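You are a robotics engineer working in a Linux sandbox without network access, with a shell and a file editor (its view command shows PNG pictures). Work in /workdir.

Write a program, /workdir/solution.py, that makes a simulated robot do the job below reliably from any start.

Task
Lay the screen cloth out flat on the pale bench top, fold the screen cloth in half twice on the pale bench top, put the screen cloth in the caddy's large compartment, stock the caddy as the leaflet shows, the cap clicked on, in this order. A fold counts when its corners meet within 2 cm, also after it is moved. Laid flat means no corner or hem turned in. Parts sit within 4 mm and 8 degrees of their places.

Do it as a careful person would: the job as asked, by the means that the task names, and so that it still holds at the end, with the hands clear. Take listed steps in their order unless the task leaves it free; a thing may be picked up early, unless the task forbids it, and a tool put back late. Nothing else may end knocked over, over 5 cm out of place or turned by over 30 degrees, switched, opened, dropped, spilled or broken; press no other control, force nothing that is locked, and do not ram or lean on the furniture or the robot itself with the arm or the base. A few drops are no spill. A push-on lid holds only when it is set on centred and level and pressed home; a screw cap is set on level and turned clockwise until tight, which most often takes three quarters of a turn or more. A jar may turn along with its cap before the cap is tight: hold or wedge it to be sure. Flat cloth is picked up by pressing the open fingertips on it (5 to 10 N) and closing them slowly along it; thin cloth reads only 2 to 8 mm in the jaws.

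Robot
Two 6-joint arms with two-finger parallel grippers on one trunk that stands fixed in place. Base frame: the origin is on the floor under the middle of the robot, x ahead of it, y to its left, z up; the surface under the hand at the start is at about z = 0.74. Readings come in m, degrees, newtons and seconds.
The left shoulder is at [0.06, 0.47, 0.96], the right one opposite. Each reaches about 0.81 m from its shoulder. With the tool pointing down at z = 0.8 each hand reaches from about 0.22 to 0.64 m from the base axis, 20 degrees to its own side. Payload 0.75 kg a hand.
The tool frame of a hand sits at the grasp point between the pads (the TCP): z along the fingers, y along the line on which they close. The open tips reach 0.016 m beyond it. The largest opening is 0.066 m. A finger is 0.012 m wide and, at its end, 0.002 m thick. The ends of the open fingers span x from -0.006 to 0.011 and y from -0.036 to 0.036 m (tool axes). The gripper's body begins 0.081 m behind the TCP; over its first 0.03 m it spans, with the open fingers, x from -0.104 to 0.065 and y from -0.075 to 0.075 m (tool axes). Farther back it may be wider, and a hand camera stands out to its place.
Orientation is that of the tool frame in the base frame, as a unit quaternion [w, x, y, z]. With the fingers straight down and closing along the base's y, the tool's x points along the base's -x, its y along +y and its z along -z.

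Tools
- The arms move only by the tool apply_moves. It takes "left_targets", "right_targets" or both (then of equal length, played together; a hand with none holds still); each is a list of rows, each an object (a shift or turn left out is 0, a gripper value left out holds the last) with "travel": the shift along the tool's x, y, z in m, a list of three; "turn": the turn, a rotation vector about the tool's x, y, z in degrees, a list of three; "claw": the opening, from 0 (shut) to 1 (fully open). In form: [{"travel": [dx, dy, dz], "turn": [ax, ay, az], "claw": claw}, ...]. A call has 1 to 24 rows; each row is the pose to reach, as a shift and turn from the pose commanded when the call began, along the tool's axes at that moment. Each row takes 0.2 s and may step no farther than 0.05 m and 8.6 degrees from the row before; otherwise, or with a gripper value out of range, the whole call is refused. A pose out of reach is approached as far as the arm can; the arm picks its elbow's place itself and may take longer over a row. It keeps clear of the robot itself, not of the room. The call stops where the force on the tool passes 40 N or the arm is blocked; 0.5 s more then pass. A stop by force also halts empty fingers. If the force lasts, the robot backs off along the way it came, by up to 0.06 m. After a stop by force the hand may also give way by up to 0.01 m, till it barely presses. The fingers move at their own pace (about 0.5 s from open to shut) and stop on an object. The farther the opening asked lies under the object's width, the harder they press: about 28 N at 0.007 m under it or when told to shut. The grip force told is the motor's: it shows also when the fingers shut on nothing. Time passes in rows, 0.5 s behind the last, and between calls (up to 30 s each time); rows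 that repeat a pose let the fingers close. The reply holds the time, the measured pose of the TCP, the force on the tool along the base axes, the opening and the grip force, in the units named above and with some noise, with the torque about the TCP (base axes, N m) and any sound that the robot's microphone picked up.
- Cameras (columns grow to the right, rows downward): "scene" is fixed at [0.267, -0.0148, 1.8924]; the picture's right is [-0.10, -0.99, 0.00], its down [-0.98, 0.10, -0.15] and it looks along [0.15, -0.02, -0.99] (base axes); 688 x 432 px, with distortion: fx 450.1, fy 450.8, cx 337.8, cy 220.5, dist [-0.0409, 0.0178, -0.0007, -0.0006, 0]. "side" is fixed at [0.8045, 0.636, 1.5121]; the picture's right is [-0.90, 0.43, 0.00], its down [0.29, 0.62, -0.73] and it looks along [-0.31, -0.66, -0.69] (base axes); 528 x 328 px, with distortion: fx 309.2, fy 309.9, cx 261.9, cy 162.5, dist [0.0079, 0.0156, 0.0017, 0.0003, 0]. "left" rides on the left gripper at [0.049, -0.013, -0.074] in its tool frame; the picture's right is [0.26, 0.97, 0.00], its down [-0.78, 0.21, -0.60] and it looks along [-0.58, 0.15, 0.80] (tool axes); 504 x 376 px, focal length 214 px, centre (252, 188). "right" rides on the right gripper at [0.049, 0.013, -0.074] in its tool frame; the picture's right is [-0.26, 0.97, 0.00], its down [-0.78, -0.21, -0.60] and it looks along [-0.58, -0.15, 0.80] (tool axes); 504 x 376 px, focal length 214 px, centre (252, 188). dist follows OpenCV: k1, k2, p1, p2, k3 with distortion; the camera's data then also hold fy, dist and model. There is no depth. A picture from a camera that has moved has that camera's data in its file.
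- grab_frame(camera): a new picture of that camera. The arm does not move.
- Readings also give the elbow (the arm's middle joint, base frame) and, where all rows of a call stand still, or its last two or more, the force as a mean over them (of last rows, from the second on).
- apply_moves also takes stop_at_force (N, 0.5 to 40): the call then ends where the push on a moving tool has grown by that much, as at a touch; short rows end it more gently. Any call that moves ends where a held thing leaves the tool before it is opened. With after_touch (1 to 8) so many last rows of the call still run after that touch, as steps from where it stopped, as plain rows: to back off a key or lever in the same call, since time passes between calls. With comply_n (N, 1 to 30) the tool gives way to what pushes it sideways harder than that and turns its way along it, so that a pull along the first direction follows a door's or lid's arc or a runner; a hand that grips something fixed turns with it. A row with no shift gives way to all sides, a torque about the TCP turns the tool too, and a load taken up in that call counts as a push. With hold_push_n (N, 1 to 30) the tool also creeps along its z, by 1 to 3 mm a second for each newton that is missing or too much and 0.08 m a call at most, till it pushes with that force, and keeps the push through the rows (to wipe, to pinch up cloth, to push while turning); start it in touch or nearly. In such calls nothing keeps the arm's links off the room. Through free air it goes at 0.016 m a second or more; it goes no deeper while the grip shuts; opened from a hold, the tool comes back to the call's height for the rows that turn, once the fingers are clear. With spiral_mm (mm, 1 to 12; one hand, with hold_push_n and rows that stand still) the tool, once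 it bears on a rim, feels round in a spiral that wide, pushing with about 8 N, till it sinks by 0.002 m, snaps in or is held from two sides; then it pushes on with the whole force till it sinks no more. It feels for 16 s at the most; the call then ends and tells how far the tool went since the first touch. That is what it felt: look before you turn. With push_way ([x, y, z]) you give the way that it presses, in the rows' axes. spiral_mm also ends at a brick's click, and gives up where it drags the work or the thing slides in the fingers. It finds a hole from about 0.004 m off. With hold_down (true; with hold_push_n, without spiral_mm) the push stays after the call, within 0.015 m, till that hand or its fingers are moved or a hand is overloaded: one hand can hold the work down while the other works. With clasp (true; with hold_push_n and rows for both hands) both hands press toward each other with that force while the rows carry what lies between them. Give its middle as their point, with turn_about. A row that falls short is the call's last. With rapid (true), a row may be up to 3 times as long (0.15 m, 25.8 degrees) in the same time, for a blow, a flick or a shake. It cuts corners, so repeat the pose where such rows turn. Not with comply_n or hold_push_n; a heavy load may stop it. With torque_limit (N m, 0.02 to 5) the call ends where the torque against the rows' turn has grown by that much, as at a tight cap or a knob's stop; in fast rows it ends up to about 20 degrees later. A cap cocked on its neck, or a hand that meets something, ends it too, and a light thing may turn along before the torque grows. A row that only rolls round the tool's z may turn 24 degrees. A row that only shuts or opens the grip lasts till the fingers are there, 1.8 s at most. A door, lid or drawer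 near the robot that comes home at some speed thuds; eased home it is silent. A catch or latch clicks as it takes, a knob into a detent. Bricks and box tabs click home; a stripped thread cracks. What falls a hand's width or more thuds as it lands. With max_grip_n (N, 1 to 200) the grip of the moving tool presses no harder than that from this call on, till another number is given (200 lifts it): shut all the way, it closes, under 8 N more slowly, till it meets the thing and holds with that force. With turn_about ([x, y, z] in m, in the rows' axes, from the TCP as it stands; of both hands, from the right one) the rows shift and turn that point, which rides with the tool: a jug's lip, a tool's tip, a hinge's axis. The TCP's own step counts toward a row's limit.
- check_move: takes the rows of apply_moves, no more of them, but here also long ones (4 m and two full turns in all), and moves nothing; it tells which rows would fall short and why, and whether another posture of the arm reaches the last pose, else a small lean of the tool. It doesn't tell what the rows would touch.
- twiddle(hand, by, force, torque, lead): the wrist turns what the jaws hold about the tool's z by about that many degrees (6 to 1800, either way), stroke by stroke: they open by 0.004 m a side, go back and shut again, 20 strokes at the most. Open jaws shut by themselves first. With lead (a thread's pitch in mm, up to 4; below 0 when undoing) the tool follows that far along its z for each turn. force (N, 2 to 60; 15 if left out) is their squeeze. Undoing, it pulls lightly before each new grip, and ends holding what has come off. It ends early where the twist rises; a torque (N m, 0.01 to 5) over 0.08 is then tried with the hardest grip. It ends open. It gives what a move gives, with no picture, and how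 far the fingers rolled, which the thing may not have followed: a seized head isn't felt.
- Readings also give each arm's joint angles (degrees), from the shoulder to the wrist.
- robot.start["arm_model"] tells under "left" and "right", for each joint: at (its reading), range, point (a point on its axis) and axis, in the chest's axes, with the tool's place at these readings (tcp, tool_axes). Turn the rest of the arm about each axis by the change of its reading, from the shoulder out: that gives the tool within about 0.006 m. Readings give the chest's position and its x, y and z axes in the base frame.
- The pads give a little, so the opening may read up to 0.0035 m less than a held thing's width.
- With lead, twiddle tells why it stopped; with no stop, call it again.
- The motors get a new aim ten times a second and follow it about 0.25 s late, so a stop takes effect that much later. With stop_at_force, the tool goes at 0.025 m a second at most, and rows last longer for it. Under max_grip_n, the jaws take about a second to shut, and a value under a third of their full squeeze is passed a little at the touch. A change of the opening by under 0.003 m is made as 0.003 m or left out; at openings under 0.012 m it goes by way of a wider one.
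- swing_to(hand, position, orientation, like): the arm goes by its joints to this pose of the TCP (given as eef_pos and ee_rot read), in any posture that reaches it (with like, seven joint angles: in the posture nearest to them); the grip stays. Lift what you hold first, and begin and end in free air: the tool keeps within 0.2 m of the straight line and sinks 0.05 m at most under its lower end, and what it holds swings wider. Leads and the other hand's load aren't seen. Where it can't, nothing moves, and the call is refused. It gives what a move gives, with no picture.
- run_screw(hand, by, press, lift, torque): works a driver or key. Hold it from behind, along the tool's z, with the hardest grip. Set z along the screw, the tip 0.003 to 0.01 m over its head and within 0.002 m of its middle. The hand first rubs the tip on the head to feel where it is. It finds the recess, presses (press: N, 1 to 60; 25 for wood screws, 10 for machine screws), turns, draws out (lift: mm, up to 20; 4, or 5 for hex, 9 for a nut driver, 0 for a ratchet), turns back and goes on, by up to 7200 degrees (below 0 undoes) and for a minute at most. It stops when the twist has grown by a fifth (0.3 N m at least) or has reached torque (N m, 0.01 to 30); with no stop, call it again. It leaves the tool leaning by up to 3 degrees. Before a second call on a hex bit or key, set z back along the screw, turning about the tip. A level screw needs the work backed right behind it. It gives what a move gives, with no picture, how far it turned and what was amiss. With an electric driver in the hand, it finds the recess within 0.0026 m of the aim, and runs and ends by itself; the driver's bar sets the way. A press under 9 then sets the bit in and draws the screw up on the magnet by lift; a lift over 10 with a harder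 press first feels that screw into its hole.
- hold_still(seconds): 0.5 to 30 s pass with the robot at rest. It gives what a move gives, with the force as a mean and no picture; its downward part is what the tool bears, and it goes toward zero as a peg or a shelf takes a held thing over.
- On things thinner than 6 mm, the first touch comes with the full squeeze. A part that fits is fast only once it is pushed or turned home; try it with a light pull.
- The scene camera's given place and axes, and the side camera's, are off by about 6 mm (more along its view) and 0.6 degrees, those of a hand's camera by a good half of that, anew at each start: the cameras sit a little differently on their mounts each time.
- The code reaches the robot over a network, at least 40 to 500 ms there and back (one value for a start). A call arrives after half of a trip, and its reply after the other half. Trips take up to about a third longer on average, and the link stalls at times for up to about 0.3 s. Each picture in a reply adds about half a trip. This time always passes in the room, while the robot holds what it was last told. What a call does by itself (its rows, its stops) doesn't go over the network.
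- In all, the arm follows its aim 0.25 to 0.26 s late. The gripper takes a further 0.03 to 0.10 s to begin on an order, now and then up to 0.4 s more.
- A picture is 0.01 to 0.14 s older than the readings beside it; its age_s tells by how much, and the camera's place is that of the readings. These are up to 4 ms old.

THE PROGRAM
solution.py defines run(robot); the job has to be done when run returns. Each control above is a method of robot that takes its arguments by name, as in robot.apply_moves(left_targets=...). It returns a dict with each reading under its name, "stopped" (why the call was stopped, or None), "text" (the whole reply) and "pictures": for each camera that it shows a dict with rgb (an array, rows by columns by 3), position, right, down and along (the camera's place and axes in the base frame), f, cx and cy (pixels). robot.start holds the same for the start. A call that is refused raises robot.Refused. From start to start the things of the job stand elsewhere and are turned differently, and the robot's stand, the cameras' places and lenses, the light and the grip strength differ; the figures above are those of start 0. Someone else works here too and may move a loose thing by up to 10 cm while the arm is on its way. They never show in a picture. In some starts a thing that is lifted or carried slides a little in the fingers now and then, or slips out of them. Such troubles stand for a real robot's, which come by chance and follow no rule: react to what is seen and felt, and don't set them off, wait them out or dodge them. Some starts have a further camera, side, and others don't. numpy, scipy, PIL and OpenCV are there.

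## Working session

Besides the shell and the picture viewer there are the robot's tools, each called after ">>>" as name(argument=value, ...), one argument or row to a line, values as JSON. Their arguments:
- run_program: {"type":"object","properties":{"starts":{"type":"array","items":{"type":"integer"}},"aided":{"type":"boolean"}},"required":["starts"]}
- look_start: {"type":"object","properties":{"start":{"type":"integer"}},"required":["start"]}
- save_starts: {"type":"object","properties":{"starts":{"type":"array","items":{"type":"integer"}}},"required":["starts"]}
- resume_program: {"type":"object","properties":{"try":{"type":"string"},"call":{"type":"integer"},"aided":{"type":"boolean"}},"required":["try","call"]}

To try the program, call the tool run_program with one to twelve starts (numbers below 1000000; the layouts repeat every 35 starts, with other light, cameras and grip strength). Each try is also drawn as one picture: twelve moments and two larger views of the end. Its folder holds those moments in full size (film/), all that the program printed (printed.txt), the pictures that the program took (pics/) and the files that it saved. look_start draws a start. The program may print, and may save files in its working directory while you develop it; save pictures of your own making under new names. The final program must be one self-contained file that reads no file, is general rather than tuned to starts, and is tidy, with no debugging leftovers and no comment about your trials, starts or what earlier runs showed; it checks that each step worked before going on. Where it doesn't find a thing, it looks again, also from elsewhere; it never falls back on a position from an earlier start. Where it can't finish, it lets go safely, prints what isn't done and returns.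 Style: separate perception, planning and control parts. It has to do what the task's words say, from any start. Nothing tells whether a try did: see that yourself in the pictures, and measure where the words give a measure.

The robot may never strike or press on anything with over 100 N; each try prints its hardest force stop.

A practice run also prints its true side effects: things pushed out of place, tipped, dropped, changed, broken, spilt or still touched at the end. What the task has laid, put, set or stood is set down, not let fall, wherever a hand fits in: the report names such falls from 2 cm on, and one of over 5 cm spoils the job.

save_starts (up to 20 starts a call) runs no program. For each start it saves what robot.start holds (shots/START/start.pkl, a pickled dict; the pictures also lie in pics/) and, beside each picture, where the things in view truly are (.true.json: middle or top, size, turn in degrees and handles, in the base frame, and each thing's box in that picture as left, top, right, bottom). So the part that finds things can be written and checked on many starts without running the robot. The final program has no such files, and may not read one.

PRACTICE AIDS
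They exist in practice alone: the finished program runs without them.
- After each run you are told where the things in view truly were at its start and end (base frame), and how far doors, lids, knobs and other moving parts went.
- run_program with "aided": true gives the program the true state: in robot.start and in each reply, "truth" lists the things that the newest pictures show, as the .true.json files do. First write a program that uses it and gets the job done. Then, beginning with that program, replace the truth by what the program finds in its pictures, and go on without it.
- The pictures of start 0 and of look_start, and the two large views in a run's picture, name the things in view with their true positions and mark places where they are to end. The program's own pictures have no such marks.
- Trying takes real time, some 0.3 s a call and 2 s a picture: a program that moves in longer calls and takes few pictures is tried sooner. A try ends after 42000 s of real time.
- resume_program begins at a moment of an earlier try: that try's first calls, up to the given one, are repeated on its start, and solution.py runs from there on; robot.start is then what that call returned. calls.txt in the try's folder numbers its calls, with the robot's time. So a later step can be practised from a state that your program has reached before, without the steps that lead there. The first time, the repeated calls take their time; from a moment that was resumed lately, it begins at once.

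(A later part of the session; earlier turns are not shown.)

View /workdir/view/a.png

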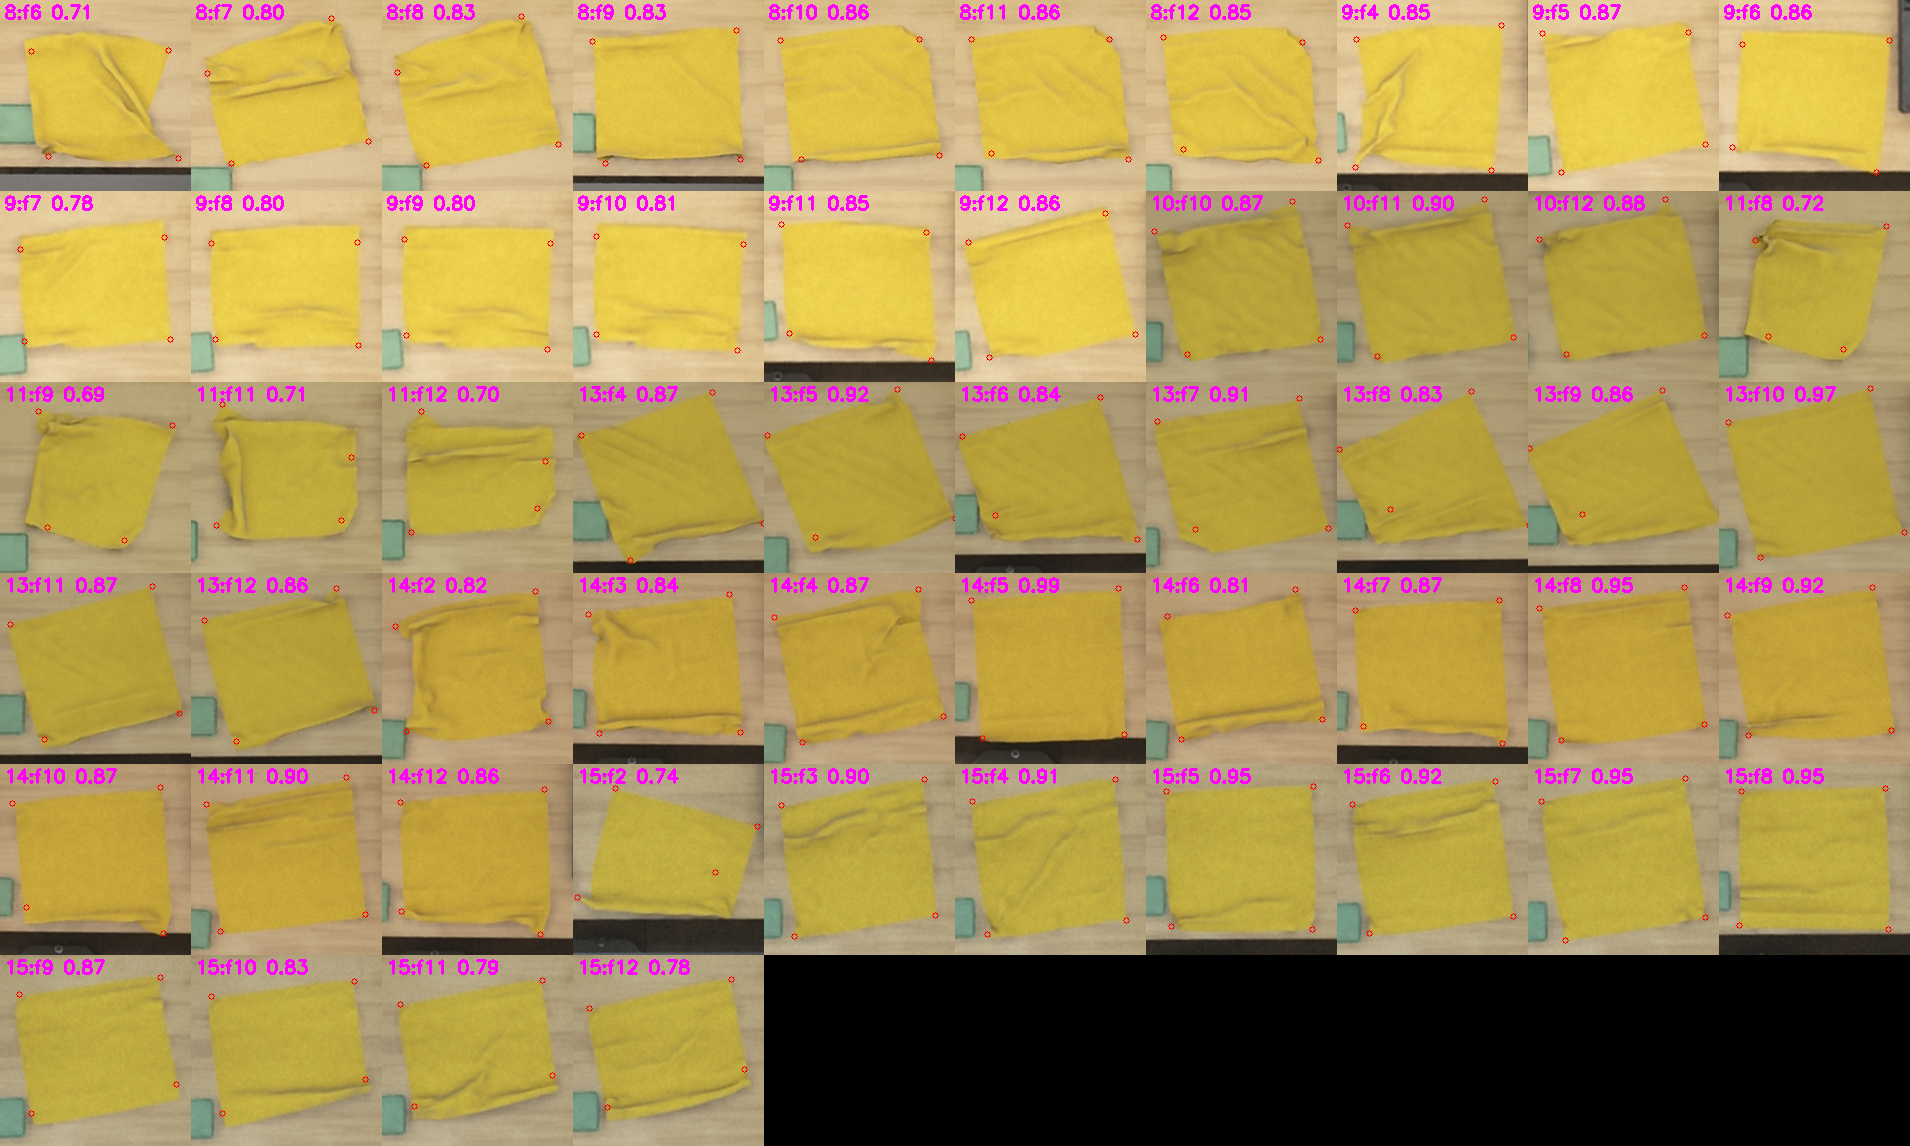

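```bash
cd /workdir; python3 - <<'EOF'
p='src/22_cloth_view.py'; s=open(p).read()
a=s.index('    def full_corner(self'); b=s.index('    def full_corners(self')
s=s[:a]+'''    def stretch(self, index, first, last):
        """The points from so far to so far along the outline from the point with that index."""
        return self.points[(index + np.arange(int(first / self.STEP), int(last / self.STEP) + 1)) % len(self.points)]

    def full_corner(self, index, near=0.035, far=0.09):
        """Where the straight stretches of outline before and behind a corner would meet."""
        return crossing(self.stretch(index, -far, -near), self.stretch(index, near, far))

    def frame(self):
        """The corners of the four straight lines through the middles of the sides."""
        corners, count = self.corners(), len(self.points)
        spans = [(after - index) % count * self.STEP for index, after in zip(corners, np.roll(corners, -1))]
        sides = [self.stretch(index, 0.17 * span, 0.83 * span) for index, span in zip(corners, spans)]
        return np.array([crossing(sides[k - 1], sides[k]) for k in range(4)])

'''+s[b:]
s=s.replace('''class Outline:
    """The cloth's outline on the bench, anticlockwise."""''','''def crossing(*lines):
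    """Where the straight lines through two sets of points meet."""
    normals = np.array([np.linalg.svd(points - points.mean(0))[2][1] for points in lines])
    return np.linalg.lstsq(normals, [normal @ points.mean(0) for normal, points in zip(normals, lines)], rcond=None)[0]


class Outline:
    """The cloth's outline on the bench, anticlockwise."""''')
s=s.replace("        self.area = polygon_area(self.points)\n","        self.area = polygon_area(self.points)\n        self.share = self.area / CLOTH_SIDE ** 2\n")
s=s.replace("cloth.area > 0.93 * CLOTH_SIDE ** 2","cloth.share > 0.93")
open(p,'w').write(s)

p='src/33_plan_cloth.py'; s=open(p).read()
s=s.replace("TUNE = dict(inset=0.023, side=0.013, press=3.0, slack=0.002, deep=0.055, opening=0.045, dside=0.018, back=0.025, high=0.05, pull=0.03)",
 "TUNE = dict(inset=0.023, side=0.013, press=3.0, slack=0.002, deep=0.052, opening=0.045, dside=0.018, back=0.7, pull=0.02, extra=0.024)")
s=s.replace("cloth.area > 0.62 * CLOTH_SIDE ** 2","cloth.share > 0.62").replace("cloth.area < 0.62 * CLOTH_SIDE ** 2","cloth.share < 0.62")
a=s.index('def plan_deep_hold'); b=s.index('def sheet_shape')
s=s[:a]+'''def whole_hems(cloth, last_held):
    """The ends of the stretches of outline that look like whole hems, with what speaks against each; best first."""
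    if cloth.share > 0.7:
        frame = cloth.frame()
        hems = [(frame[[k - 1, k]], 0.0) for k in range(4)]
    else:
        hems = [(cloth.points[list(tips)], 1 + sum(tip_doubt(cloth, tip) for tip in tips))
                for tips in itertools.combinations(cloth.tips()[:8], 2)]
    rated = []
    for ends, doubt in hems:
        doubt += ((length(ends[1] - ends[0]) - 0.29) / 0.015) ** 2 + ((np.minimum(cloth.depth(ends), 0) / 0.02) ** 2).sum()
        doubt += (abs(cloth.depth(np.linspace(*ends, 9)[2:-2])).max() / 0.012) ** 2
        rated.append((doubt + 1.0 * (cdist(ends, last_held) < 0.09).any(1).all(), ends))
    return sorted(rated, key=lambda hem: hem[0])


def deep_spots(cloth, ends, tries):
    """Spots by the two sides, so far inside a hem that a flap of cloth is left beyond the fingers."""
    along = unit(ends[1] - ends[0])
    inward = unit(cloth.middle - ends[0] - along * (along @ (cloth.middle - ends[0])))
    spots = []
    for end, way in zip(ends, (along, -along)):
        places = end + (TUNE['deep'] + 0.003 * tries) * inward + np.arange(-0.02, 0.06, 0.002)[:, None] * way
        inside = np.min([cloth.depth(places + off * inward) for off in (-0.02, 0, 0.02)], axis=0) > TUNE['dside'] - 0.003 + 0.004 * tries
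        spots += [Spot(place, heading(along), 15, TUNE['opening']) for place in places[inside][:1]]
    return spots


def plan_deep_hold(errors, bench, last_held, tries):
    """Pinches well inside a hem that lies out whole; or None."""
    best, solids = (5.0, None), bench.solids()
    for doubt, ends in whole_hems(bench.cloth, last_held):
        spots = deep_spots(bench.cloth, ends, tries) if doubt < best[0] else []
        for order in (spots, spots[::-1]) if len(spots) == 2 else ():
            for grips in itertools.islice(pinch_pairs(errors, order, solids), 6):
                cost = doubt + 0.5 * sum(grip.cost for grip in grips.values())
                if cost < best[0] and paths_clear(raising_bar(errors, bench, grips)[0], solids):
                    best = cost, grips
    log('hems', [(round(float(c), 1), mm(e.mean(0))) for c, e in whole_hems(bench.cloth, last_held)[:4]], 'best %.1f' % best[0])  #D
    return best[1]


def plan_press(errors, bench, corner, outward, way):
    """Where shut fingers can press on the cloth by a corner and draw it outwards that far; or None."""
    places = corner - np.arange(0.02, 0.09, 0.004)[:, None] * outward
    for place in places[bench.cloth.depth(places) > 0.017][::3]:
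        radial = heading(place - SHOULDER[errors.side][:2])
        for turn, more in itertools.product((0, -40, 40, -80, 80), (0, 15)):
            tilts = [level_tilt(errors.side, at_height(at, BENCH_Z - 0.005), radial + turn) for at in (place, place + way * outward)]
            press = Pinch(place, radial + turn, max(tilts) + more, 0.0)
            if all(option.possible(errors, bench.solids()) for option in (press, replace(press, place=place + way * outward))):
                return replace(press, cost=(press.tilt / 30) ** 2 + (length(place - corner) / 0.04) ** 2)
    return None


def plan_pull(errors, bench, corners):
    """Presses by two opposite corners, and the shifts that pull the cloth taut between them; or None."""
    way = max(CLOTH_DIAGONAL - length(corners[1] - corners[0]), 0) + TUNE['extra']
    best = np.inf, None
    for ends, share in itertools.product((corners, corners[::-1]), (0.5, 0.2, 0.8)):
        outward, ways = unit(ends - ends[::-1]), way * np.array([share, 1 - share])
        presses = [plan_press(errors[side], bench, *options) for side, *options in zip(SIDES, ends, outward, ways)]
        if all(presses) and arms_apart({side: press.above(0) for side, press in zip(SIDES, presses)}) > 0.015:
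            shifts = outward * ways[:, None]
            cost = sum(press.cost for press in presses) + (np.maximum(0.03 - room_at(bench, ends + shifts), 0) ** 2).sum() / 0.01 ** 2
            if cost < best[0]:
                best = cost, (dict(zip(SIDES, presses)), dict(zip(SIDES, shifts)))
    return best[1]


'''+s[b:]
s=s.replace("HEM_GAP = ","CLOTH_DIAGONAL = 0.41\nHEM_GAP = ",1)
open(p,'w').write(s)

p='src/31_plan_hands.py'; s=open(p).read()
s=s.replace('''def lay_sites(''','''def room_at(bench, places):
    """How far places on the bench are from its edges and from the things on it."""
    solids = [bench.tray, bench.caddy, *bench.standing()]
    return np.min([solid.beside(places) - 0.06 * (solid.top > CARRY_Z) for solid in solids]
                  + [places[..., 0] - bench.corner[0] + 0.005, bench.corner[0] + 0.46 - places[..., 0]], axis=0)


def lay_sites(''')
s=s.replace("ends, solids, sites = grid.xy.reshape(-1, 2), [bench.tray, bench.caddy, *bench.standing()], []","ends, sites = grid.xy.reshape(-1, 2), []")
a=s.index("        cloth = ends[:, None]"); b=s.index("        cost = cost + (np.maximum(0.022")
s=s[:a]+"        room = room_at(bench, ends[:, None] + outline @ rot_z(way)[:2, :2].T).min(1)\n"+s[b:]
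open(p,'w').write(s)

p='src/51_cloth_skills.py'; s=open(p).read()
s=s.replace('''def release(''','''def pull_taut(rig, presses, shifts):
    """Press on the cloth at two places and draw them apart, which takes out the pleats between them."""
    come_down(rig, presses)
    rig.play({side: [arm.goal] * 4 + straight(arm.goal, arm.goal.shifted(np.r_[shifts[side], 0]), count=12)
              for side, arm in rig.arms.items()}, hold_push_n=TUNE['press'])
    log('pulled', {s: (mm(presses[s].place), presses[s].tilt, mm(shifts[s]), mm(a.pose.tip - a.goal.tip)) for s, a in rig.arms.items()})  #D
    lift_off(rig, SIDES)


def release(''')
open(p,'w').write(s)

p='src/63_cloth_jobs.py'; s=open(p).read()
a=s.index('def stretch_and_lay')
s=s[:a]+'''def hang_up(rig, bench, grips):
    """Lift the cloth by two pinches and pull it taut. Give the bar's key, the hands' twists and the ways to lay it down:
    it has to trail on the side of the hands on which it lay, or else the hem between them would be turned in."""
    paths, key = raising_bar(rig.errors, bench, grips)
    start, twists = bar_between(grips)
    beyond = (bench.cloth.middle - start[:2]) @ direction(start[3] + 90)
    pinch(rig, grips)
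    follow(rig, paths)
    key = stretch(rig, key, twists)
    clog('hang')  #D
    return key, twists, TOWARDS if key[4] < 0.33 and beyond > 0 else AWAY


def lay_down(rig, lay):
    if lay is None:
        raise Mishap("there is no way to lay the cloth down")
    follow(rig, lay[0])
    return direction(lay[1])


def stretch_and_lay(rig, bench, grips):
    """Hang the cloth up by two tips and lay it down; give the places where it was let go."""
    key, twists, ways = hang_up(rig, bench, grips)
    hang = 0.26 if abs(key[4] - HEM_GAP) < 0.03 else 0.21 if key[4] > 0.33 else 0.29
    lay_down(rig, plan_bar_lay(rig.errors, bench, key, twists, hang, ways, sheet_shape(key[4], hang)))
    log('DID shallow', 'towards' if ways is TOWARDS else 'away', 'gap %.0f' % (1000 * key[4]))  #D
    return release(rig, SIDES)


def lay_smoothly(rig, bench, grips):
    """Hang the cloth up by two pinches well inside a hem, and lay it down so that the flap beyond them falls outwards."""
    hidden = min(CLOTH_SIDE * max(1 - bench.cloth.share, 0), 0.05) * (bench.cloth.share > 0.7)
    flap, hang = TUNE['deep'] - TUNE['opening'] / 2 + 0.6 * hidden, CLOTH_SIDE - TUNE['deep'] - TUNE['opening'] / 2
    key, twists, ways = hang_up(rig, bench, grips)
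    back, shape = TUNE['back'] * flap, sheet_shape(key[4], hang, flap + TUNE['opening'] + TUNE['pull'])
    ending = [(0, flap + 0.017), (0, flap + 0.008), (-back, 0.008), (-back, 0.002)]
    ahead = lay_down(rig, plan_bar_lay(rig.errors, bench, key, twists, hang, ways, shape, ending))
    iron_out(rig, ahead, TUNE['opening'], back + TUNE['pull'])
    log('DID deep', 'towards' if ways is TOWARDS else 'away', 'gap %.0f flap %.0f' % (1000 * key[4], 1000 * flap))  #D
    lift_off(rig, SIDES)
    return np.array([arm.pose.tip[:2] for arm in rig.arms.values()])


def hang_and_lay(rig, grips, paths):
    pinch(rig, grips)
    follow(rig, paths)
    log('DID strip')  #D
    return release(rig, list(grips))


def pull_out_pleats(rig, bench):
    """Pull the cloth taut along its diagonals, in turn, as long as that spreads it."""
    last, gains = None, [1.0, 1.0]
    while len(gains) < 7 and max(gains[-2:]) > 0.015 and bench.cloth.share > 0.65 and not lies_flat(bench.cloth):
        frame, share = bench.cloth.frame(), bench.cloth.share
        rate = (lambda ends: length(ends[1] - ends[0])) if last is None else (lambda ends: abs(unit(ends[1] - ends[0]) @ last))
        corners = min((frame[::2], frame[1::2]), key=rate)
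        last, pull = unit(corners[1] - corners[0]), plan_pull(rig.errors, bench, corners)
        if pull:
            pull_taut(rig, *pull)
            log('DID pull')  #D
            look_at_cloth(rig, bench)
        else: log('no pull')  #D
        gains.append(bench.cloth.share - share)


def look_at_cloth(rig, bench):
    scene = clear_room(rig, bench)
    if bench.cloth is None:
        raise Trouble("the cloth cannot be seen")
    csnap(scene, bench, 'f%d' % next(SNAPS))  #D
    return bench.cloth


def spread_once(rig, bench, last_held, tries):
    """Lift the cloth and lay it down again, in the best way that it offers; give the places where it was let go."""
    if grips := plan_deep_hold(rig.errors, bench, last_held, tries):
        last_held = lay_smoothly(rig, bench, grips)
        look_at_cloth(rig, bench)
        pull_out_pleats(rig, bench)
        return last_held
    if grips := plan_two_hands(rig.errors, bench, last_held):
        last_held = stretch_and_lay(rig, bench, grips)
    elif plan := plan_one_hand(rig.errors, bench, last_held, tries):
        last_held = hang_and_lay(rig, *plan)
    else:
        raise Trouble("no hand can get at the cloth")
    look_at_cloth(rig, bench)
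    return last_held


def lay_flat(rig, bench, attempts=14):
    """Work on the cloth till it lies flat."""
    last_held, mishaps = np.zeros((0, 2)), 0
    look_at_cloth(rig, bench)
    for _ in range(attempts):
        if lies_flat(bench.cloth):
            return
        try:
            last_held, mishaps = spread_once(rig, bench, last_held, mishaps), 0
        except Mishap as mishap:
            log('MISHAP', mishap)  #D
            mishaps += 1
            put_down_anyhow(rig, bench)
            look_at_cloth(rig, bench)
    if not lies_flat(bench.cloth):
        raise Trouble("the cloth could not be laid out flat")
'''
open(p,'w').write(s)
EOF
cd dev; cat >> dbg.py <<'EOF'
SNAPS=itertools.count()
EOF
python3 - <<'EOF'
s=open('dbg.py').read()
s=s.replace("'ang',o.angles(0.018)[o.corners()].round().tolist())","'miss',mm(-o.depth(o.full_corners())),'FLAT' if lies_flat(o) else '')")
open('dbg.py','w').write(s)
EOF
cat a14.py | head -40; grep -n "def stretch\|\.stretch(" ../src/*.py; cat ../src/23_things_view.py | sed -n 1,75p
```

```text
from fake import *
import lib,time
lib.log=lambda *a:None; lib.mm=lambda a:np.round(1000*np.asarray(a,float)).astype(int).tolist()
sq=np.array([[1,1],[-1,1],[-1,-1],[1,-1]])*0.147
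for dx,dy in ((0,0),(0.05,0.1),(-0.05,-0.05),(0.05,-0.05),(-0.05,0.1)):
    b=fake_bench(dx,dy); print('==',dx,dy); t=time.time()
    for held in (np.zeros((0,2)),b.place(0.17,0.617)+sq[[1,2]],b.place(0.17,0.617)+sq[[0,3]]):
        b.cloth=Outline(sq+b.place(0.17,0.617)); p=plan_two_hands(ERR,b,held); print(p and {s:(lib.mm(g.place),round(g.yaw),float(g.tilt)) for s,g in p.items()},lies_flat(b.cloth),round(time.time()-t,1))
        paths,key=raising_bar(ERR,b,p); start,tw=bar_between(p); ways=TOWARDS if (b.cloth.middle-start[:2])@direction(start[3]+90)>0 else AWAY
        key[4]=0.268; P=plan_bar_lay(ERR,b,key,tw,0.275,ways,sheet_shape(0.268,0.275)); print('   ',ways is TOWARDS,P and (len(P['left']),[max(round(np.degrees(np.arccos(-q.axes[2,2]))) for q in P[s]) for s in SIDES],[(lib.mm(P[s][-1].tip[:2]),round(float(P[s][-1].axes[2,1]),2)) for s in SIDES]),round(time.time()-t,1))
../src/22_cloth_view.py:101:    def stretch(self, index, first, last):
../src/22_cloth_view.py:107:        return crossing(self.stretch(index, -far, -near), self.stretch(index, near, far))
../src/22_cloth_view.py:113:        sides = [self.stretch(index, 0.17 * span, 0.83 * span) for index, span in zip(corners, spans)]
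../src/51_cloth_skills.py:63:def stretch(rig, key, twists):
../src/63_cloth_jobs.py:27:def stretch_and_lay(rig, bench, grips):


# ======================================================================================
# Perception: rigid things, found by drawing them into the picture where they fit best
# ======================================================================================

PALETTE = {     # tints, as tints() gives them
    "wood": [(0, 0, 0), (0.01, 0.02, -0.3)],
    "cloth": [(0.02, 0.5, -0.05), (0.02, 0.3, -0.05), (0.04, 0.55, -0.5)],
    "tray": [(-0.35, -0.09, -0.1), (-0.28, -0.13, 0.05), (-0.3, -0.05, -0.7)],
    "grey": [(-0.15, -0.31, -0.4), (-0.12, -0.25, -0.52), (-0.17, -0.34, -1.0), (-0.11, -0.25, -1.2)],
    "white": [(-0.11, -0.24, 0.15), (-0.1, -0.2, -0.12)],
    "blue": [(-0.45, -0.42, -0.45), (-0.7, -0.52, -0.15), (-0.42, -0.45, 0.0), (-0.3, -0.39, 0.1)],
    "green": [(-0.6, 0.2, -0.12), (-0.45, 0.13, -0.05), (-0.55, 0.17, -0.6)],
    "red": [(0.88, -0.08, -1.0), (0.65, -0.08, -0.8)],
    "orange": [(0.12, 0.25, -0.5)],
    "dark": [(0.02, -0.14, -0.42), (0.02, -0.12, -0.8), (0.0, -0.15, -1.4)]}
TINT_WEIGHTS = np.array([1.0, 1.0, 0.3], np.float32)
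CIRCLE = np.array([direction(angle) for angle in range(0, 360, 15)])


def colour_match(view, colour):
    """From 1 where a pixel has this colour to -1 where it has another; 0 where the fingers are in the way."""
    if "distances" not in view.cache:
        tint = tints(view).astype(np.float32)
        view.cache["distances"] = {name: np.min([length((tint - np.float32(shade)) * TINT_WEIGHTS) for shade in shades], 0)
                                   for name, shades in PALETTE.items()}
    if colour not in view.cache:
        distances = view.cache["distances"]
        other = np.min([distance for name, distance in distances.items() if name != colour], 0)
        match = np.clip(2 * (other - distances[colour]) / (other + distances[colour] + 1e-6), -1, 1)
        view.cache[colour] = np.where(view.hidden, 0, match).astype(np.float32)
    return view.cache[colour]


def finger_mask(view, mount, opening):
    """The pixels that a hand's own fingers cover."""
    mask = np.zeros(view.rgb.shape[:2], np.uint8)
    for sign in (-1, 1):
        points = [[x, sign * y, 0.0148 - rise] for rise in (0, 0.03, 0.07)
                  for x in (-0.0011 - 0.18 * rise, 0.0087 + 0.21 * rise) for y in (opening / 2, opening / 2 + 0.0021 + 0.41 * rise)]
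        cv2.fillConvexPoly(mask, cv2.convexHull(view.project(np.array(points), mount).astype(np.int32)), 1)
    return grow(mask, 3)


def drawing(view, pieces, zoom):
    """Convex pieces (points, colour) as the camera would see them: their numbers from 1 on, and the top left pixel."""
    outlines = [view.project(points).clip(-60, max(view.rgb.shape) + 60) for points, _ in pieces]
    low, high = np.floor(np.vstack(outlines).min(0)) - 1, np.vstack(outlines).max(0) + 2
    labels = np.zeros(((high - low)[::-1] * zoom).astype(int), np.uint8)
    for i in np.argsort([-length(points.mean(0) - view.pose.place) for points, _ in pieces]):
        cv2.fillConvexPoly(labels, cv2.convexHull(((outlines[i] - low) * zoom * 16).astype(np.int32)), int(i) + 1, 8, 4)
    return labels, low


def agreement(view, pieces):
    """How many more pixels speak for the pieces than against them, and how many they cover."""
    size = np.ptp(view.project(np.vstack([points for points, _ in pieces])), axis=0).max()
    zoom = float(np.clip(200 / (size + 1), 0.4, 4).round(1))
    labels, low = drawing(view, pieces, zoom)
    window = np.array([[1 / zoom, 0, low[0]], [0, 1 / zoom, low[1]]])
    total = covered = 0.0
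    for i, (_, colour) in enumerate(pieces):
        if colour:
            match = cv2.warpAffine(colour_match(view, colour), window, labels.shape[::-1],
                                   flags=cv2.INTER_LINEAR | cv2.WARP_INVERSE_MAP)[labels == i + 1]
            total, covered = total + match.sum(), covered + np.count_nonzero(match)
    return total / zoom ** 2, covered / zoom ** 2


def climb(score, start, steps, rounds=2):
    """The values near start for which the score is highest."""
    start, steps = np.array(start, float), np.array(steps, float)
    for scale in (1.0, 0.4)[:rounds]:
        simplex = scale * np.vstack([np.zeros(len(start)), np.eye(len(start))])
```

```bash
cd /workdir/dev; python3 build.py; cat fake.py; cat > a23.py <<'EOF'
from fake import *
import lib,time,glob,pickle,re,sys
lib.log=lambda *a:None; lib.mm=lambda a:np.round(1000*np.asarray(a,float)).astype(int).tolist()
def loadc(f):
    d=pickle.load(open(f,'rb')); b=fake_bench(0,0); b.corner=d['corner']; b.tray=replace(TRAY,middle=d['tray'][0],yaw=d['tray'][1]); b.caddy=replace(CADDY,middle=d['caddy'][0],yaw=d['caddy'][1])
    b.loose={BRUSH:resting(BRUSH,b.tray.middle,BENCH_Z+LINING)}; b.cloth=Outline(d['outline'])
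    v=d['view']; V=View.__new__(View); V.rgb=v['rgb']; V.pose=Pose(v['place'],v['axes']); V.focal=v['focal']; V.centre=v['centre']; V.distortion=v['dist']; V.cache={}; V.hidden=v['hidden']
    return b,V,d
def files(run): return sorted(glob.glob('/workdir/runs/%s_start*/c*.pkl'%run),key=lambda f:(int(re.search(r'start(\d+)',f)[1]),int(re.search(r'/c(\d+)',f)[1])))
if __name__=='__main__':
  for f in files('041')[::2]:
    b,V,d=loadc(f); t=time.time(); g=plan_deep_hold(ERR,b,d['held'].reshape(-1,2),0); H=whole_hems(b.cloth,d['held'].reshape(-1,2))
    if b.cloth.share<0.68 and not g: continue
    out='%s:%s %.2f hems %s'%(re.search(r'start(\d+)',f)[1],f.split('_')[-1][:-4],b.cloth.share,[round(float(c),1) for c,_ in H[:4]])
    if g:
        paths,key=raising_bar(ERR,b,g); start,tw=bar_between(g); ways=TOWARDS if (b.cloth.middle-start[:2])@direction(start[3]+90)>0 else AWAY
        key[4]=0.265; P=plan_bar_lay(ERR,b,key,tw,0.22,ways,sheet_shape(0.265,0.22,0.115),[(0,0.067),(0,0.058),(-0.035,0.008),(-0.035,0.002)])
        out+=' %s %s'%('near' if ways is TOWARDS else 'far',P and (P[1],[(lib.mm(P[0][s][-1].tip[:2]),round(float(P[0][s][-1].axes[2,1]),2)) for s in SIDES]))
    t1=time.time()-t; t=time.time(); F=b.cloth.frame()
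    if b.cloth.share>0.68: out+=' pulls %s'%[bool(plan_pull(ERR,b,c)) for c in (F[::2],F[1::2])]
    print(out,'%.1f %.1f'%(t1,time.time()-t))
  b,V,d=loadc(glob.glob('/workdir/runs/041_start1/c*_f2.pkl')[0]); c=d['truth']['swab tube']['centre']; p=V.project(np.array([c[0],c[1],0.83])).round().astype(int)
  T=tints(V)[p[1]-7:p[1]+8:2,p[0]-7:p[0]+8:2]; np.set_printoptions(precision=2,suppress=True,linewidth=200); print(V.rgb[p[1],p[0]]); print(T[3:5,2:6].reshape(-1,3).T); print(TUBE)
EOF
python3 a23.py
```

```text
from lib import *
def fake_bench(dx=0,dy=0):
    b=Bench.__new__(Bench); b.corner=np.array([0.25+dx,0.48+dy]); b.tray=replace(TRAY,middle=np.array([0.33+dx,0.18+dy])); b.caddy=replace(CADDY,middle=np.array([0.5+dx,-0.435+dy])); b.cloth=None; b.loose={BRUSH:resting(BRUSH,b.tray.middle,0.744)}; b.seated=[]; b.failed={p:[] for p in PARTS}; return b
ERR={s:ArmErrors(s) for s in SIDES}
8:f7 0.80 hems [0.8, 2.2, 3.1, 21.0] near (190, [([367, -29], 0.0), ([413, -290], 0.0)]) pulls [True, True] 0.4 1.1
8:f9 0.83 hems [0.3, 1.1, 3.3, 12.2] far (10, [([448, -4], 0.0), ([494, -265], 0.0)]) pulls [True, True] 0.4 0.7
8:f11 0.86 hems [0.4, 3.8, 3.9, 7.5] near (190, [([367, -29], 0.0), ([413, -290], 0.0)]) pulls [True, True] 0.4 0.7
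9:f4 0.85 hems [1.3, 1.3, 4.2, 8.6] far (0, [([454, -4], 0.0), ([454, -269], 0.0)]) pulls [True, True] 0.4 0.5
9:f6 0.86 hems [0.6, 1.1, 1.2, 18.3] far (0, [([454, -4], 0.0), ([454, -269], 0.0)]) pulls [True, True] 0.4 0.7
9:f8 0.80 hems [0.5, 1.3, 8.2, 18.3] near (180, [([411, -4], 0.0), ([411, -269], 0.0)]) pulls [True, True] 0.5 1.0
9:f10 0.81 hems [0.7, 1.3, 8.6, 13.2] near (180, [([411, -4], 0.0), ([411, -269], 0.0)]) pulls [True, True] 0.5 1.0
9:f12 0.86 hems [0.9, 1.2, 2.2, 9.1] near (180, [([411, -4], 0.0), ([411, -269], 0.0)]) pulls [True, True] 0.4 0.6
10:f9 0.58 hems [3.3, 12.6, 26.3, 26.6] far (0, [([452, 19], 0.0), ([452, -246], 0.0)]) 0.4 0.0
10:f11 0.90 hems [0.7, 0.8, 1.2, 6.6] near (180, [([409, 19], 0.0), ([409, -246], 0.0)]) pulls [True, True] 0.4 0.7
11:f8 0.72 hems [2.4, 7.2, 14.3, 18.2] near (180, [([411, 69], 0.0), ([411, -196], 0.0)]) pulls [True, True] 0.4 0.9
11:f10 0.64 hems [3.6, 28.0, 84.1] far (0, [([529, 44], 0.0), ([529, -221], 0.0)]) 0.6 0.0
11:f12 0.70 hems [11.7, 16.0, 23.3, 52.0] pulls [True, True] 0.0 1.0
13:f5 0.92 hems [1.4, 1.4, 1.9, 3.1] far (10, [([453, -33], 0.01), ([499, -294], 0.0)]) pulls [True, True] 0.5 0.5
13:f7 0.91 hems [1.3, 2.2, 2.8, 3.5] far (-10, [([474, -71], -0.04), ([428, -332], 0.0)]) pulls [False, True] 0.8 0.7
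13:f9 0.86 hems [0.2, 0.5, 2.4, 26.4] far (10, [([453, -33], 0.02), ([499, -294], 0.0)]) pulls [True, True] 0.4 0.4
13:f11 0.87 hems [0.3, 1.3, 5.5, 5.8] far (10, [([453, -33], 0.01), ([499, -294], 0.0)]) pulls [True, True] 0.4 0.6
14:f2 0.82 hems [1.1, 4.0, 4.6, 7.3] near (180, [([411, -8], 0.0), ([411, -273], 0.0)]) pulls [True, True] 0.5 0.7
14:f4 0.87 hems [0.6, 1.4, 1.7, 7.0] near (180, [([411, -8], 0.0), ([411, -273], 0.0)]) pulls [True, True] 0.4 0.7
14:f6 0.81 hems [0.4, 1.0, 11.2, 13.5] near (180, [([411, -8], 0.0), ([411, -273], 0.0)]) pulls [True, True] 0.4 1.0
14:f8 0.95 hems [0.5, 0.9, 1.1, 1.2] near (180, [([411, -8], 0.0), ([411, -273], 0.0)]) pulls [True, True] 0.4 0.7
14:f10 0.87 hems [0.3, 1.2, 2.1, 13.1] far (0, [([454, -8], 0.0), ([454, -273], 0.0)]) pulls [True, True] 0.4 0.5
14:f12 0.86 hems [0.4, 1.4, 3.4, 10.4] far (0, [([454, -8], 0.0), ([454, -273], 0.0)]) pulls [True, True] 0.4 0.5
15:f3 0.90 hems [0.4, 0.8, 1.4, 2.9] near (180, [([411, 25], 0.0), ([411, -240], 0.0)]) pulls [True, True] 0.4 0.7
15:f5 0.95 hems [0.3, 0.5, 1.3, 2.2] far (0, [([454, 25], 0.02), ([454, -240], 0.0)]) pulls [True, True] 0.4 0.6
15:f7 0.95 hems [0.2, 0.3, 0.6, 1.8] near (180, [([411, 25], 0.0), ([411, -240], 0.0)]) pulls [True, True] 0.4 0.7
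15:f9 0.87 hems [0.6, 1.4, 4.2, 6.1] near (180, [([411, 25], 0.0), ([411, -240], 0.0)]) pulls [True, True] 0.4 0.8
15:f11 0.79 hems [0.6, 1.6, 11.0, 15.4] near (180, [([411, 25], 0.0), ([411, -240], 0.0)]) pulls [True, True] 0.4 0.7
[163 205 162]
[[-0.35 -0.36 -0.28 -0.1  -0.33 -0.35 -0.26 -0.08]
 [ 0.    0.    0.01  0.01  0.03  0.02  0.04  0.  ]
 [ 0.09  0.1   0.07  0.01  0.06  0.08  0.02  0.01]]
Part(name='swab tube', bands=((0, 13, 34, 13, 'white'), (34, 13, 74, 13, 'green'), (74, 13, 78.7, 13, None), (78.7, 13.4, 90, 13.4, 'green')), telltales=(3,), grip_height=0.07, grip_width=0.027, lying_tilt=90.0, leans=(0, 12, 22, 30, 38, 45, 52), soft=())
```

```bash
cd /workdir/dev; sed -i 's/"green": \[(-0.6, 0.2, -0.12), (-0.45, 0.13, -0.05), (-0.55, 0.17, -0.6)\]/"green": [(-0.6, 0.2, -0.12), (-0.45, 0.13, -0.05), (-0.36, 0.03, 0.08), (-0.55, 0.17, -0.6)]/' ../src/23_things_view.py; python3 build.py; timeout 500 python3 a18.py lib | tail -12; cat > t3.py <<'EOF'
def run(robot):
    rig=begin(robot); bench=Bench(get_ready(rig)); checkpoint(rig,'ready')
    try:
        lay_flat(rig,bench); checkpoint(rig,'flat')
    except Exception: log(traceback.format_exc()); checkpoint(rig,'end')
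EOF
cat > sum4.py <<'EOF'
import sys,re,glob
for d in sorted(glob.glob('/workdir/runs/%s_start*/log.txt'%sys.argv[1]),key=lambda d:int(re.search(r'start(\d+)',d)[1])):
    out=re.search(r'start(\d+)',d)[1]+':'; act=''
    for l in open(d):
        l=re.sub(r'np.float64|np.True_|array','',l)
        if m:=re.search(r'\] (f\d+) corners.*open ([\d.]+)',l): out+=' %s[%s]%s'%(act,m[1][1:],m[2][1:] if m[2][0]=='0' else m[2]); act=''
        elif re.search(r'area.*FLAT',l): out+=' FLAT'
        elif m:=re.search(r'DID (\w+) ?(\w?)',l): act+={'deep':'D','shallow':'S','strip':'1','pull':'p'}.get(m[1],m[1])+m[2]
        elif 'no pull' in l: act+='np '
        elif 'MISHAP' in l: act+='X('+' '.join(l.split('MISHAP')[1].split()[-3:])+')'
        elif m:=re.search(r'\[(\d+) t(\d+)\] CHECKPOINT (\w+) real (\d+)',l): out+=' <%s@%s t%s r%s>'%(m[3],m[1],m[2],m[4]) if m[3]!='ready' else ''
        elif re.match(r'\w*(Error|Trouble|Iteration|Refused)',l): out+=' !!'+l.strip()[:100]
    print(out)
EOF
python3 build.py dbg.py t3.py; python3 -c "import lib"
```

```text
18 FAIL the caddy and the tray are not both in view
538 FAIL the caddy and the tray are not both in view
```

>>> run_program(
  starts=[1,8,9,10,11,13,15,16],
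  aided=true,
)

```text
start 1: the program ran to its end; ended at 540 s after 258 calls; force stops 0; side effects: none; picture: runs/046_start1/film.png
truly, at the start (base frame, m): screen cloth middle [0.544, 0.173, 0.762], its own corners [[0.637, 0.151, 0.763], [0.614, 0.193, 0.741], [0.478, 0.248, 0.741], [0.562, 0.098, 0.741]], 24% lying open; pale bench top top [0.695, -0.09, 0.74], turned 90.0 degrees; caddy's large compartment top [0.514, -0.385, 0.744], turned -90.0 degrees; screen cleaner middle [0.485, 0.303, 0.799], turned 158.0 degrees; dusting brush middle [0.38, 0.235, 0.8], turned -90.0 degrees; swab tube middle [0.535, -0.053, 0.785], turned -95.0 degrees; air bulb middle [0.323, 0.094, 0.801], turned -54.0 degrees; pump cap middle [0.321, 0.168, 0.755], turned -66.0 degrees; supplies tray middle [0.38, 0.23, 0.749], turned -90.0 degrees
truly, at the end (base frame, m): screen cloth middle [0.463, -0.014, 0.743], its own corners [[0.3, 0.113, 0.741], [0.336, -0.176, 0.741], [0.629, -0.142, 0.741], [0.584, 0.146, 0.741]], 97% lying open; pale bench top top [0.695, -0.09, 0.74], turned 90.0 degrees; caddy's large compartment top [0.514, -0.385, 0.744], turned -90.0 degrees; screen cleaner middle [0.485, 0.303, 0.799], turned 158.0 degrees; dusting brush middle [0.38, 0.235, 0.8], turned -90.0 degrees; swab tube middle [0.533, 0.465, 0.785], turned -20.0 degrees; air bulb middle [0.352, 0.467, 0.801], turned 6.0 degrees; pump cap middle [0.456, 0.427, 0.755], turned -52.0 degrees; supplies tray middle [0.38, 0.23, 0.749], turned -90.0 degrees

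start 8: the program ran to its end; ended at 1001 s after 436 calls; force stops 0; side effects: none; picture: runs/046_start8/film.png
truly, at the start (base frame, m): screen cloth middle [0.482, 0.129, 0.761], its own corners [[0.588, 0.13, 0.752], [0.52, 0.164, 0.741], [0.427, 0.138, 0.741], [0.501, 0.018, 0.776]], 23% lying open; pale bench top top [0.595, -0.19, 0.74], turned 90.0 degrees; caddy's large compartment top [0.414, -0.485, 0.744], turned -90.0 degrees; screen cleaner middle [0.449, 0.195, 0.799], turned -136.0 degrees; dusting brush middle [0.28, 0.135, 0.8], turned -90.0 degrees; swab tube middle [0.308, 0.28, 0.785], turned 4.0 degrees; air bulb middle [0.377, 0.016, 0.801], turned 172.0 degrees; pump cap middle [0.275, 0.024, 0.759], turned -177.0 degrees; supplies tray middle [0.28, 0.13, 0.749], turned -90.0 degrees
truly, at the end (base frame, m): screen cloth middle [0.361, -0.183, 0.742], its own corners [[0.507, -0.037, 0.742], [0.214, -0.042, 0.751], [0.224, -0.334, 0.746], [0.504, -0.333, 0.741]], 97% lying open; pale bench top top [0.595, -0.19, 0.74], turned 90.0 degrees; caddy's large compartment top [0.414, -0.485, 0.744], turned -90.0 degrees; screen cleaner middle [0.455, 0.363, 0.799], turned -92.0 degrees; dusting brush middle [0.28, 0.135, 0.8], turned -90.0 degrees; swab tube middle [0.308, 0.28, 0.785], turned 4.0 degrees; air bulb middle [0.413, 0.243, 0.801], turned -161.0 degrees; pump cap middle [0.354, 0.361, 0.755], turned 117.0 degrees; supplies tray middle [0.28, 0.13, 0.749], turned -90.0 degrees

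start 9: the program ran to its end; ended at 781 s after 348 calls; force stops 0; side effects: none; picture: runs/046_start9/film.png
truly, at the start (base frame, m): screen cloth middle [0.482, 0.122, 0.765], its own corners [[0.576, 0.095, 0.748], [0.532, 0.139, 0.741], [0.448, 0.236, 0.741], [0.488, 0.082, 0.766]], 21% lying open; pale bench top top [0.645, -0.14, 0.74], turned 90.0 degrees; caddy's large compartment top [0.464, -0.435, 0.744], turned -90.0 degrees; screen cleaner middle [0.533, 0.258, 0.799], turned -3.0 degrees; dusting brush middle [0.317, 0.164, 0.8], turned -85.0 degrees; swab tube middle [0.294, 0.215, 0.789], turned 2.0 degrees; air bulb middle [0.461, 0.013, 0.801], turned -131.0 degrees; pump cap middle [0.401, 0.096, 0.755], turned -105.0 degrees; supplies tray middle [0.317, 0.159, 0.749], turned -85.0 degrees
truly, at the end (base frame, m): screen cloth middle [0.408, -0.136, 0.742], its own corners [[0.524, 0.028, 0.754], [0.573, -0.248, 0.753], [0.294, -0.306, 0.741], [0.236, -0.018, 0.741]], 99% lying open; pale bench top top [0.645, -0.14, 0.74], turned 90.0 degrees; caddy's large compartment top [0.464, -0.435, 0.744], turned -90.0 degrees; screen cleaner middle [0.533, 0.258, 0.799], turned -3.0 degrees; dusting brush middle [0.316, 0.164, 0.8], turned -85.0 degrees; swab tube middle [0.294, 0.215, 0.789], turned 2.0 degrees; air bulb middle [0.442, 0.337, 0.801], turned -99.0 degrees; pump cap middle [0.403, 0.418, 0.755], turned -106.0 degrees; supplies tray middle [0.317, 0.159, 0.749], turned -85.0 degrees

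start 10: the program ran to its end; ended at 824 s after 354 calls; force stops 0; side effects: none; picture: runs/046_start10/film.png
truly, at the start (base frame, m): screen cloth middle [0.474, 0.214, 0.756], its own corners [[0.576, 0.226, 0.75], [0.52, 0.238, 0.741], [0.42, 0.309, 0.741], [0.487, 0.138, 0.745]], 24% lying open; pale bench top top [0.645, -0.14, 0.74], turned 90.0 degrees; caddy's large compartment top [0.464, -0.435, 0.744], turned -90.0 degrees; screen cleaner middle [0.282, 0.184, 0.799], turned -47.0 degrees; dusting brush middle [0.343, 0.186, 0.8], turned -90.0 degrees; swab tube middle [0.377, 0.003, 0.785], turned 53.0 degrees; air bulb middle [0.323, 0.283, 0.805], turned 165.0 degrees; pump cap middle [0.426, 0.105, 0.755], turned -147.0 degrees; supplies tray middle [0.343, 0.181, 0.749], turned -90.0 degrees
truly, at the end (base frame, m): screen cloth middle [0.444, -0.132, 0.741], its own corners [[0.578, 0.03, 0.741], [0.605, -0.265, 0.741], [0.311, -0.295, 0.741], [0.285, -0.001, 0.748]], 100% lying open; pale bench top top [0.645, -0.14, 0.74], turned 90.0 degrees; caddy's large compartment top [0.464, -0.435, 0.744], turned -90.0 degrees; screen cleaner middle [0.282, 0.184, 0.799], turned -47.0 degrees; dusting brush middle [0.343, 0.186, 0.8], turned -90.0 degrees; swab tube middle [0.343, 0.416, 0.785], turned 98.0 degrees; air bulb middle [0.323, 0.283, 0.805], turned 165.0 degrees; pump cap middle [0.429, 0.416, 0.755], turned -28.0 degrees; supplies tray middle [0.343, 0.181, 0.749], turned -90.0 degrees

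start 11: the program ran to its end; ended at 781 s after 366 calls; force stops 0; side effects: none; picture: runs/046_start11/film.png
truly, at the start (base frame, m): screen cloth middle [0.579, 0.223, 0.762], its own corners [[0.665, 0.24, 0.75], [0.604, 0.257, 0.741], [0.519, 0.227, 0.754], [0.619, 0.107, 0.741]], 18% lying open; pale bench top top [0.645, -0.09, 0.74], turned 90.0 degrees; caddy's large compartment top [0.464, -0.385, 0.744], turned -90.0 degrees; screen cleaner middle [0.52, 0.083, 0.799], turned -132.0 degrees; dusting brush middle [0.33, 0.235, 0.8], turned -90.0 degrees; swab tube middle [0.308, 0.333, 0.789], turned -118.0 degrees; air bulb middle [0.362, 0.023, 0.801], turned 88.0 degrees; pump cap middle [0.455, 0.286, 0.755], turned 101.0 degrees; supplies tray middle [0.33, 0.23, 0.749], turned -90.0 degrees
truly, at the end (base frame, m): screen cloth middle [0.444, -0.05, 0.742], its own corners [[0.566, -0.217, 0.741], [0.274, -0.171, 0.741], [0.329, 0.113, 0.76], [0.613, 0.073, 0.747]], 98% lying open; pale bench top top [0.645, -0.09, 0.74], turned 90.0 degrees; caddy's large compartment top [0.464, -0.385, 0.744], turned -90.0 degrees; screen cleaner middle [0.527, 0.463, 0.799], turned -87.0 degrees; dusting brush middle [0.33, 0.235, 0.8], turned -90.0 degrees; swab tube middle [0.308, 0.333, 0.789], turned -118.0 degrees; air bulb middle [0.366, 0.462, 0.801], turned 148.0 degrees; pump cap middle [0.455, 0.286, 0.755], turned 101.0 degrees; supplies tray middle [0.33, 0.23, 0.749], turned -90.0 degrees

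start 13: the program ran to its end; ended at 651 s after 309 calls; force stops 0; side effects: none; picture: runs/046_start13/film.png
truly, at the start (base frame, m): screen cloth middle [0.449, 0.064, 0.76], its own corners [[0.562, 0.034, 0.748], [0.526, 0.066, 0.741], [0.411, 0.156, 0.741], [0.365, -0.052, 0.756]], 31% lying open; pale bench top top [0.645, -0.19, 0.74], turned 90.0 degrees; caddy's large compartment top [0.464, -0.485, 0.744], turned -90.0 degrees; screen cleaner middle [0.316, 0.169, 0.803], turned -154.0 degrees; dusting brush middle [0.326, 0.107, 0.8], turned -91.0 degrees; swab tube middle [0.415, 0.219, 0.785], turned -88.0 degrees; air bulb middle [0.552, -0.05, 0.801], turned -76.0 degrees; pump cap middle [0.551, 0.151, 0.755], turned 159.0 degrees; supplies tray middle [0.326, 0.102, 0.749], turned -91.0 degrees
truly, at the end (base frame, m): screen cloth middle [0.438, -0.197, 0.741], its own corners [[0.574, -0.044, 0.748], [0.281, -0.059, 0.748], [0.304, -0.354, 0.744], [0.594, -0.335, 0.741]], 100% lying open; pale bench top top [0.645, -0.19, 0.74], turned 90.0 degrees; caddy's large compartment top [0.464, -0.485, 0.744], turned -90.0 degrees; screen cleaner middle [0.316, 0.169, 0.803], turned -154.0 degrees; dusting brush middle [0.326, 0.107, 0.8], turned -91.0 degrees; swab tube middle [0.415, 0.219, 0.785], turned -88.0 degrees; air bulb middle [0.548, 0.365, 0.801], turned -61.0 degrees; pump cap middle [0.547, 0.244, 0.755], turned -169.0 degrees; supplies tray middle [0.326, 0.102, 0.749], turned -91.0 degrees

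start 15: the program ran to its end; ended at 444 s after 210 calls; force stops 0; side effects: none; picture: runs/046_start15/film.png
truly, at the start (base frame, m): screen cloth middle [0.544, 0.108, 0.761], its own corners [[0.654, 0.12, 0.746], [0.589, 0.147, 0.741], [0.501, 0.196, 0.741], [0.56, 0.063, 0.765]], 26% lying open; pale bench top top [0.645, -0.14, 0.74], turned 90.0 degrees; caddy's large compartment top [0.464, -0.435, 0.744], turned -90.0 degrees; screen cleaner middle [0.395, 0.246, 0.799], turned 92.0 degrees; dusting brush middle [0.33, 0.185, 0.8], turned -90.0 degrees; swab tube middle [0.311, 0.237, 0.789], turned 68.0 degrees; air bulb middle [0.486, 0.224, 0.801], turned 28.0 degrees; pump cap middle [0.509, -0.031, 0.755], turned -147.0 degrees; supplies tray middle [0.33, 0.18, 0.749], turned -90.0 degrees
truly, at the end (base frame, m): screen cloth middle [0.39, -0.118, 0.743], its own corners [[0.566, -0.023, 0.741], [0.295, 0.056, 0.758], [0.238, -0.223, 0.745], [0.48, -0.302, 0.742]], 92% lying open; pale bench top top [0.645, -0.14, 0.74], turned 90.0 degrees; caddy's large compartment top [0.464, -0.435, 0.744], turned -90.0 degrees; screen cleaner middle [0.395, 0.246, 0.799], turned 92.0 degrees; dusting brush middle [0.33, 0.185, 0.8], turned -90.0 degrees; swab tube middle [0.311, 0.237, 0.789], turned 68.0 degrees; air bulb middle [0.485, 0.418, 0.801], turned 57.0 degrees; pump cap middle [0.368, 0.42, 0.755], turned -34.0 degrees; supplies tray middle [0.33, 0.18, 0.749], turned -90.0 degrees

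start 16: the program ran to its end; ended at 1573 s after 677 calls; force stops 0; side effects: none; picture: runs/046_start16/film.png
truly, at the start (base frame, m): screen cloth middle [0.55, 0.122, 0.759], its own corners [[0.661, 0.113, 0.746], [0.61, 0.147, 0.741], [0.466, 0.17, 0.742], [0.537, -0.005, 0.773]], 28% lying open; pale bench top top [0.645, -0.19, 0.74], turned 90.0 degrees; caddy's large compartment top [0.464, -0.485, 0.744], turned -90.0 degrees; screen cleaner middle [0.504, 0.196, 0.799], turned -27.0 degrees; dusting brush middle [0.306, 0.123, 0.8], turned -90.0 degrees; swab tube middle [0.43, -0.054, 0.785], turned -78.0 degrees; air bulb middle [0.461, 0.066, 0.801], turned -179.0 degrees; pump cap middle [0.509, -0.047, 0.755], turned -10.0 degrees; supplies tray middle [0.306, 0.118, 0.749], turned -90.0 degrees; cleaning caddy middle [0.5, -0.485, 0.758], turned -90.0 degrees; caddy leaflet middle [0.805, -0.217, 0.873], turned -87.0 degrees
truly, at the end (base frame, m): screen cloth middle [0.437, -0.179, 0.742], its own corners [[0.335, -0.357, 0.741], [0.262, -0.073, 0.741], [0.544, -0.007, 0.741], [0.617, -0.28, 0.741]], 96% lying open; pale bench top top [0.645, -0.19, 0.74], turned 90.0 degrees; caddy's large compartment top [0.464, -0.485, 0.744], turned -90.0 degrees; screen cleaner middle [0.505, 0.365, 0.799], turned 33.0 degrees; dusting brush middle [0.306, 0.123, 0.8], turned -90.0 degrees; swab tube middle [0.383, 0.364, 0.785], turned -4.0 degrees; air bulb middle [0.462, 0.246, 0.801], turned 136.0 degrees; pump cap middle [0.302, 0.307, 0.755], turned 120.0 degrees; supplies tray middle [0.306, 0.118, 0.749], turned -90.0 degrees
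```

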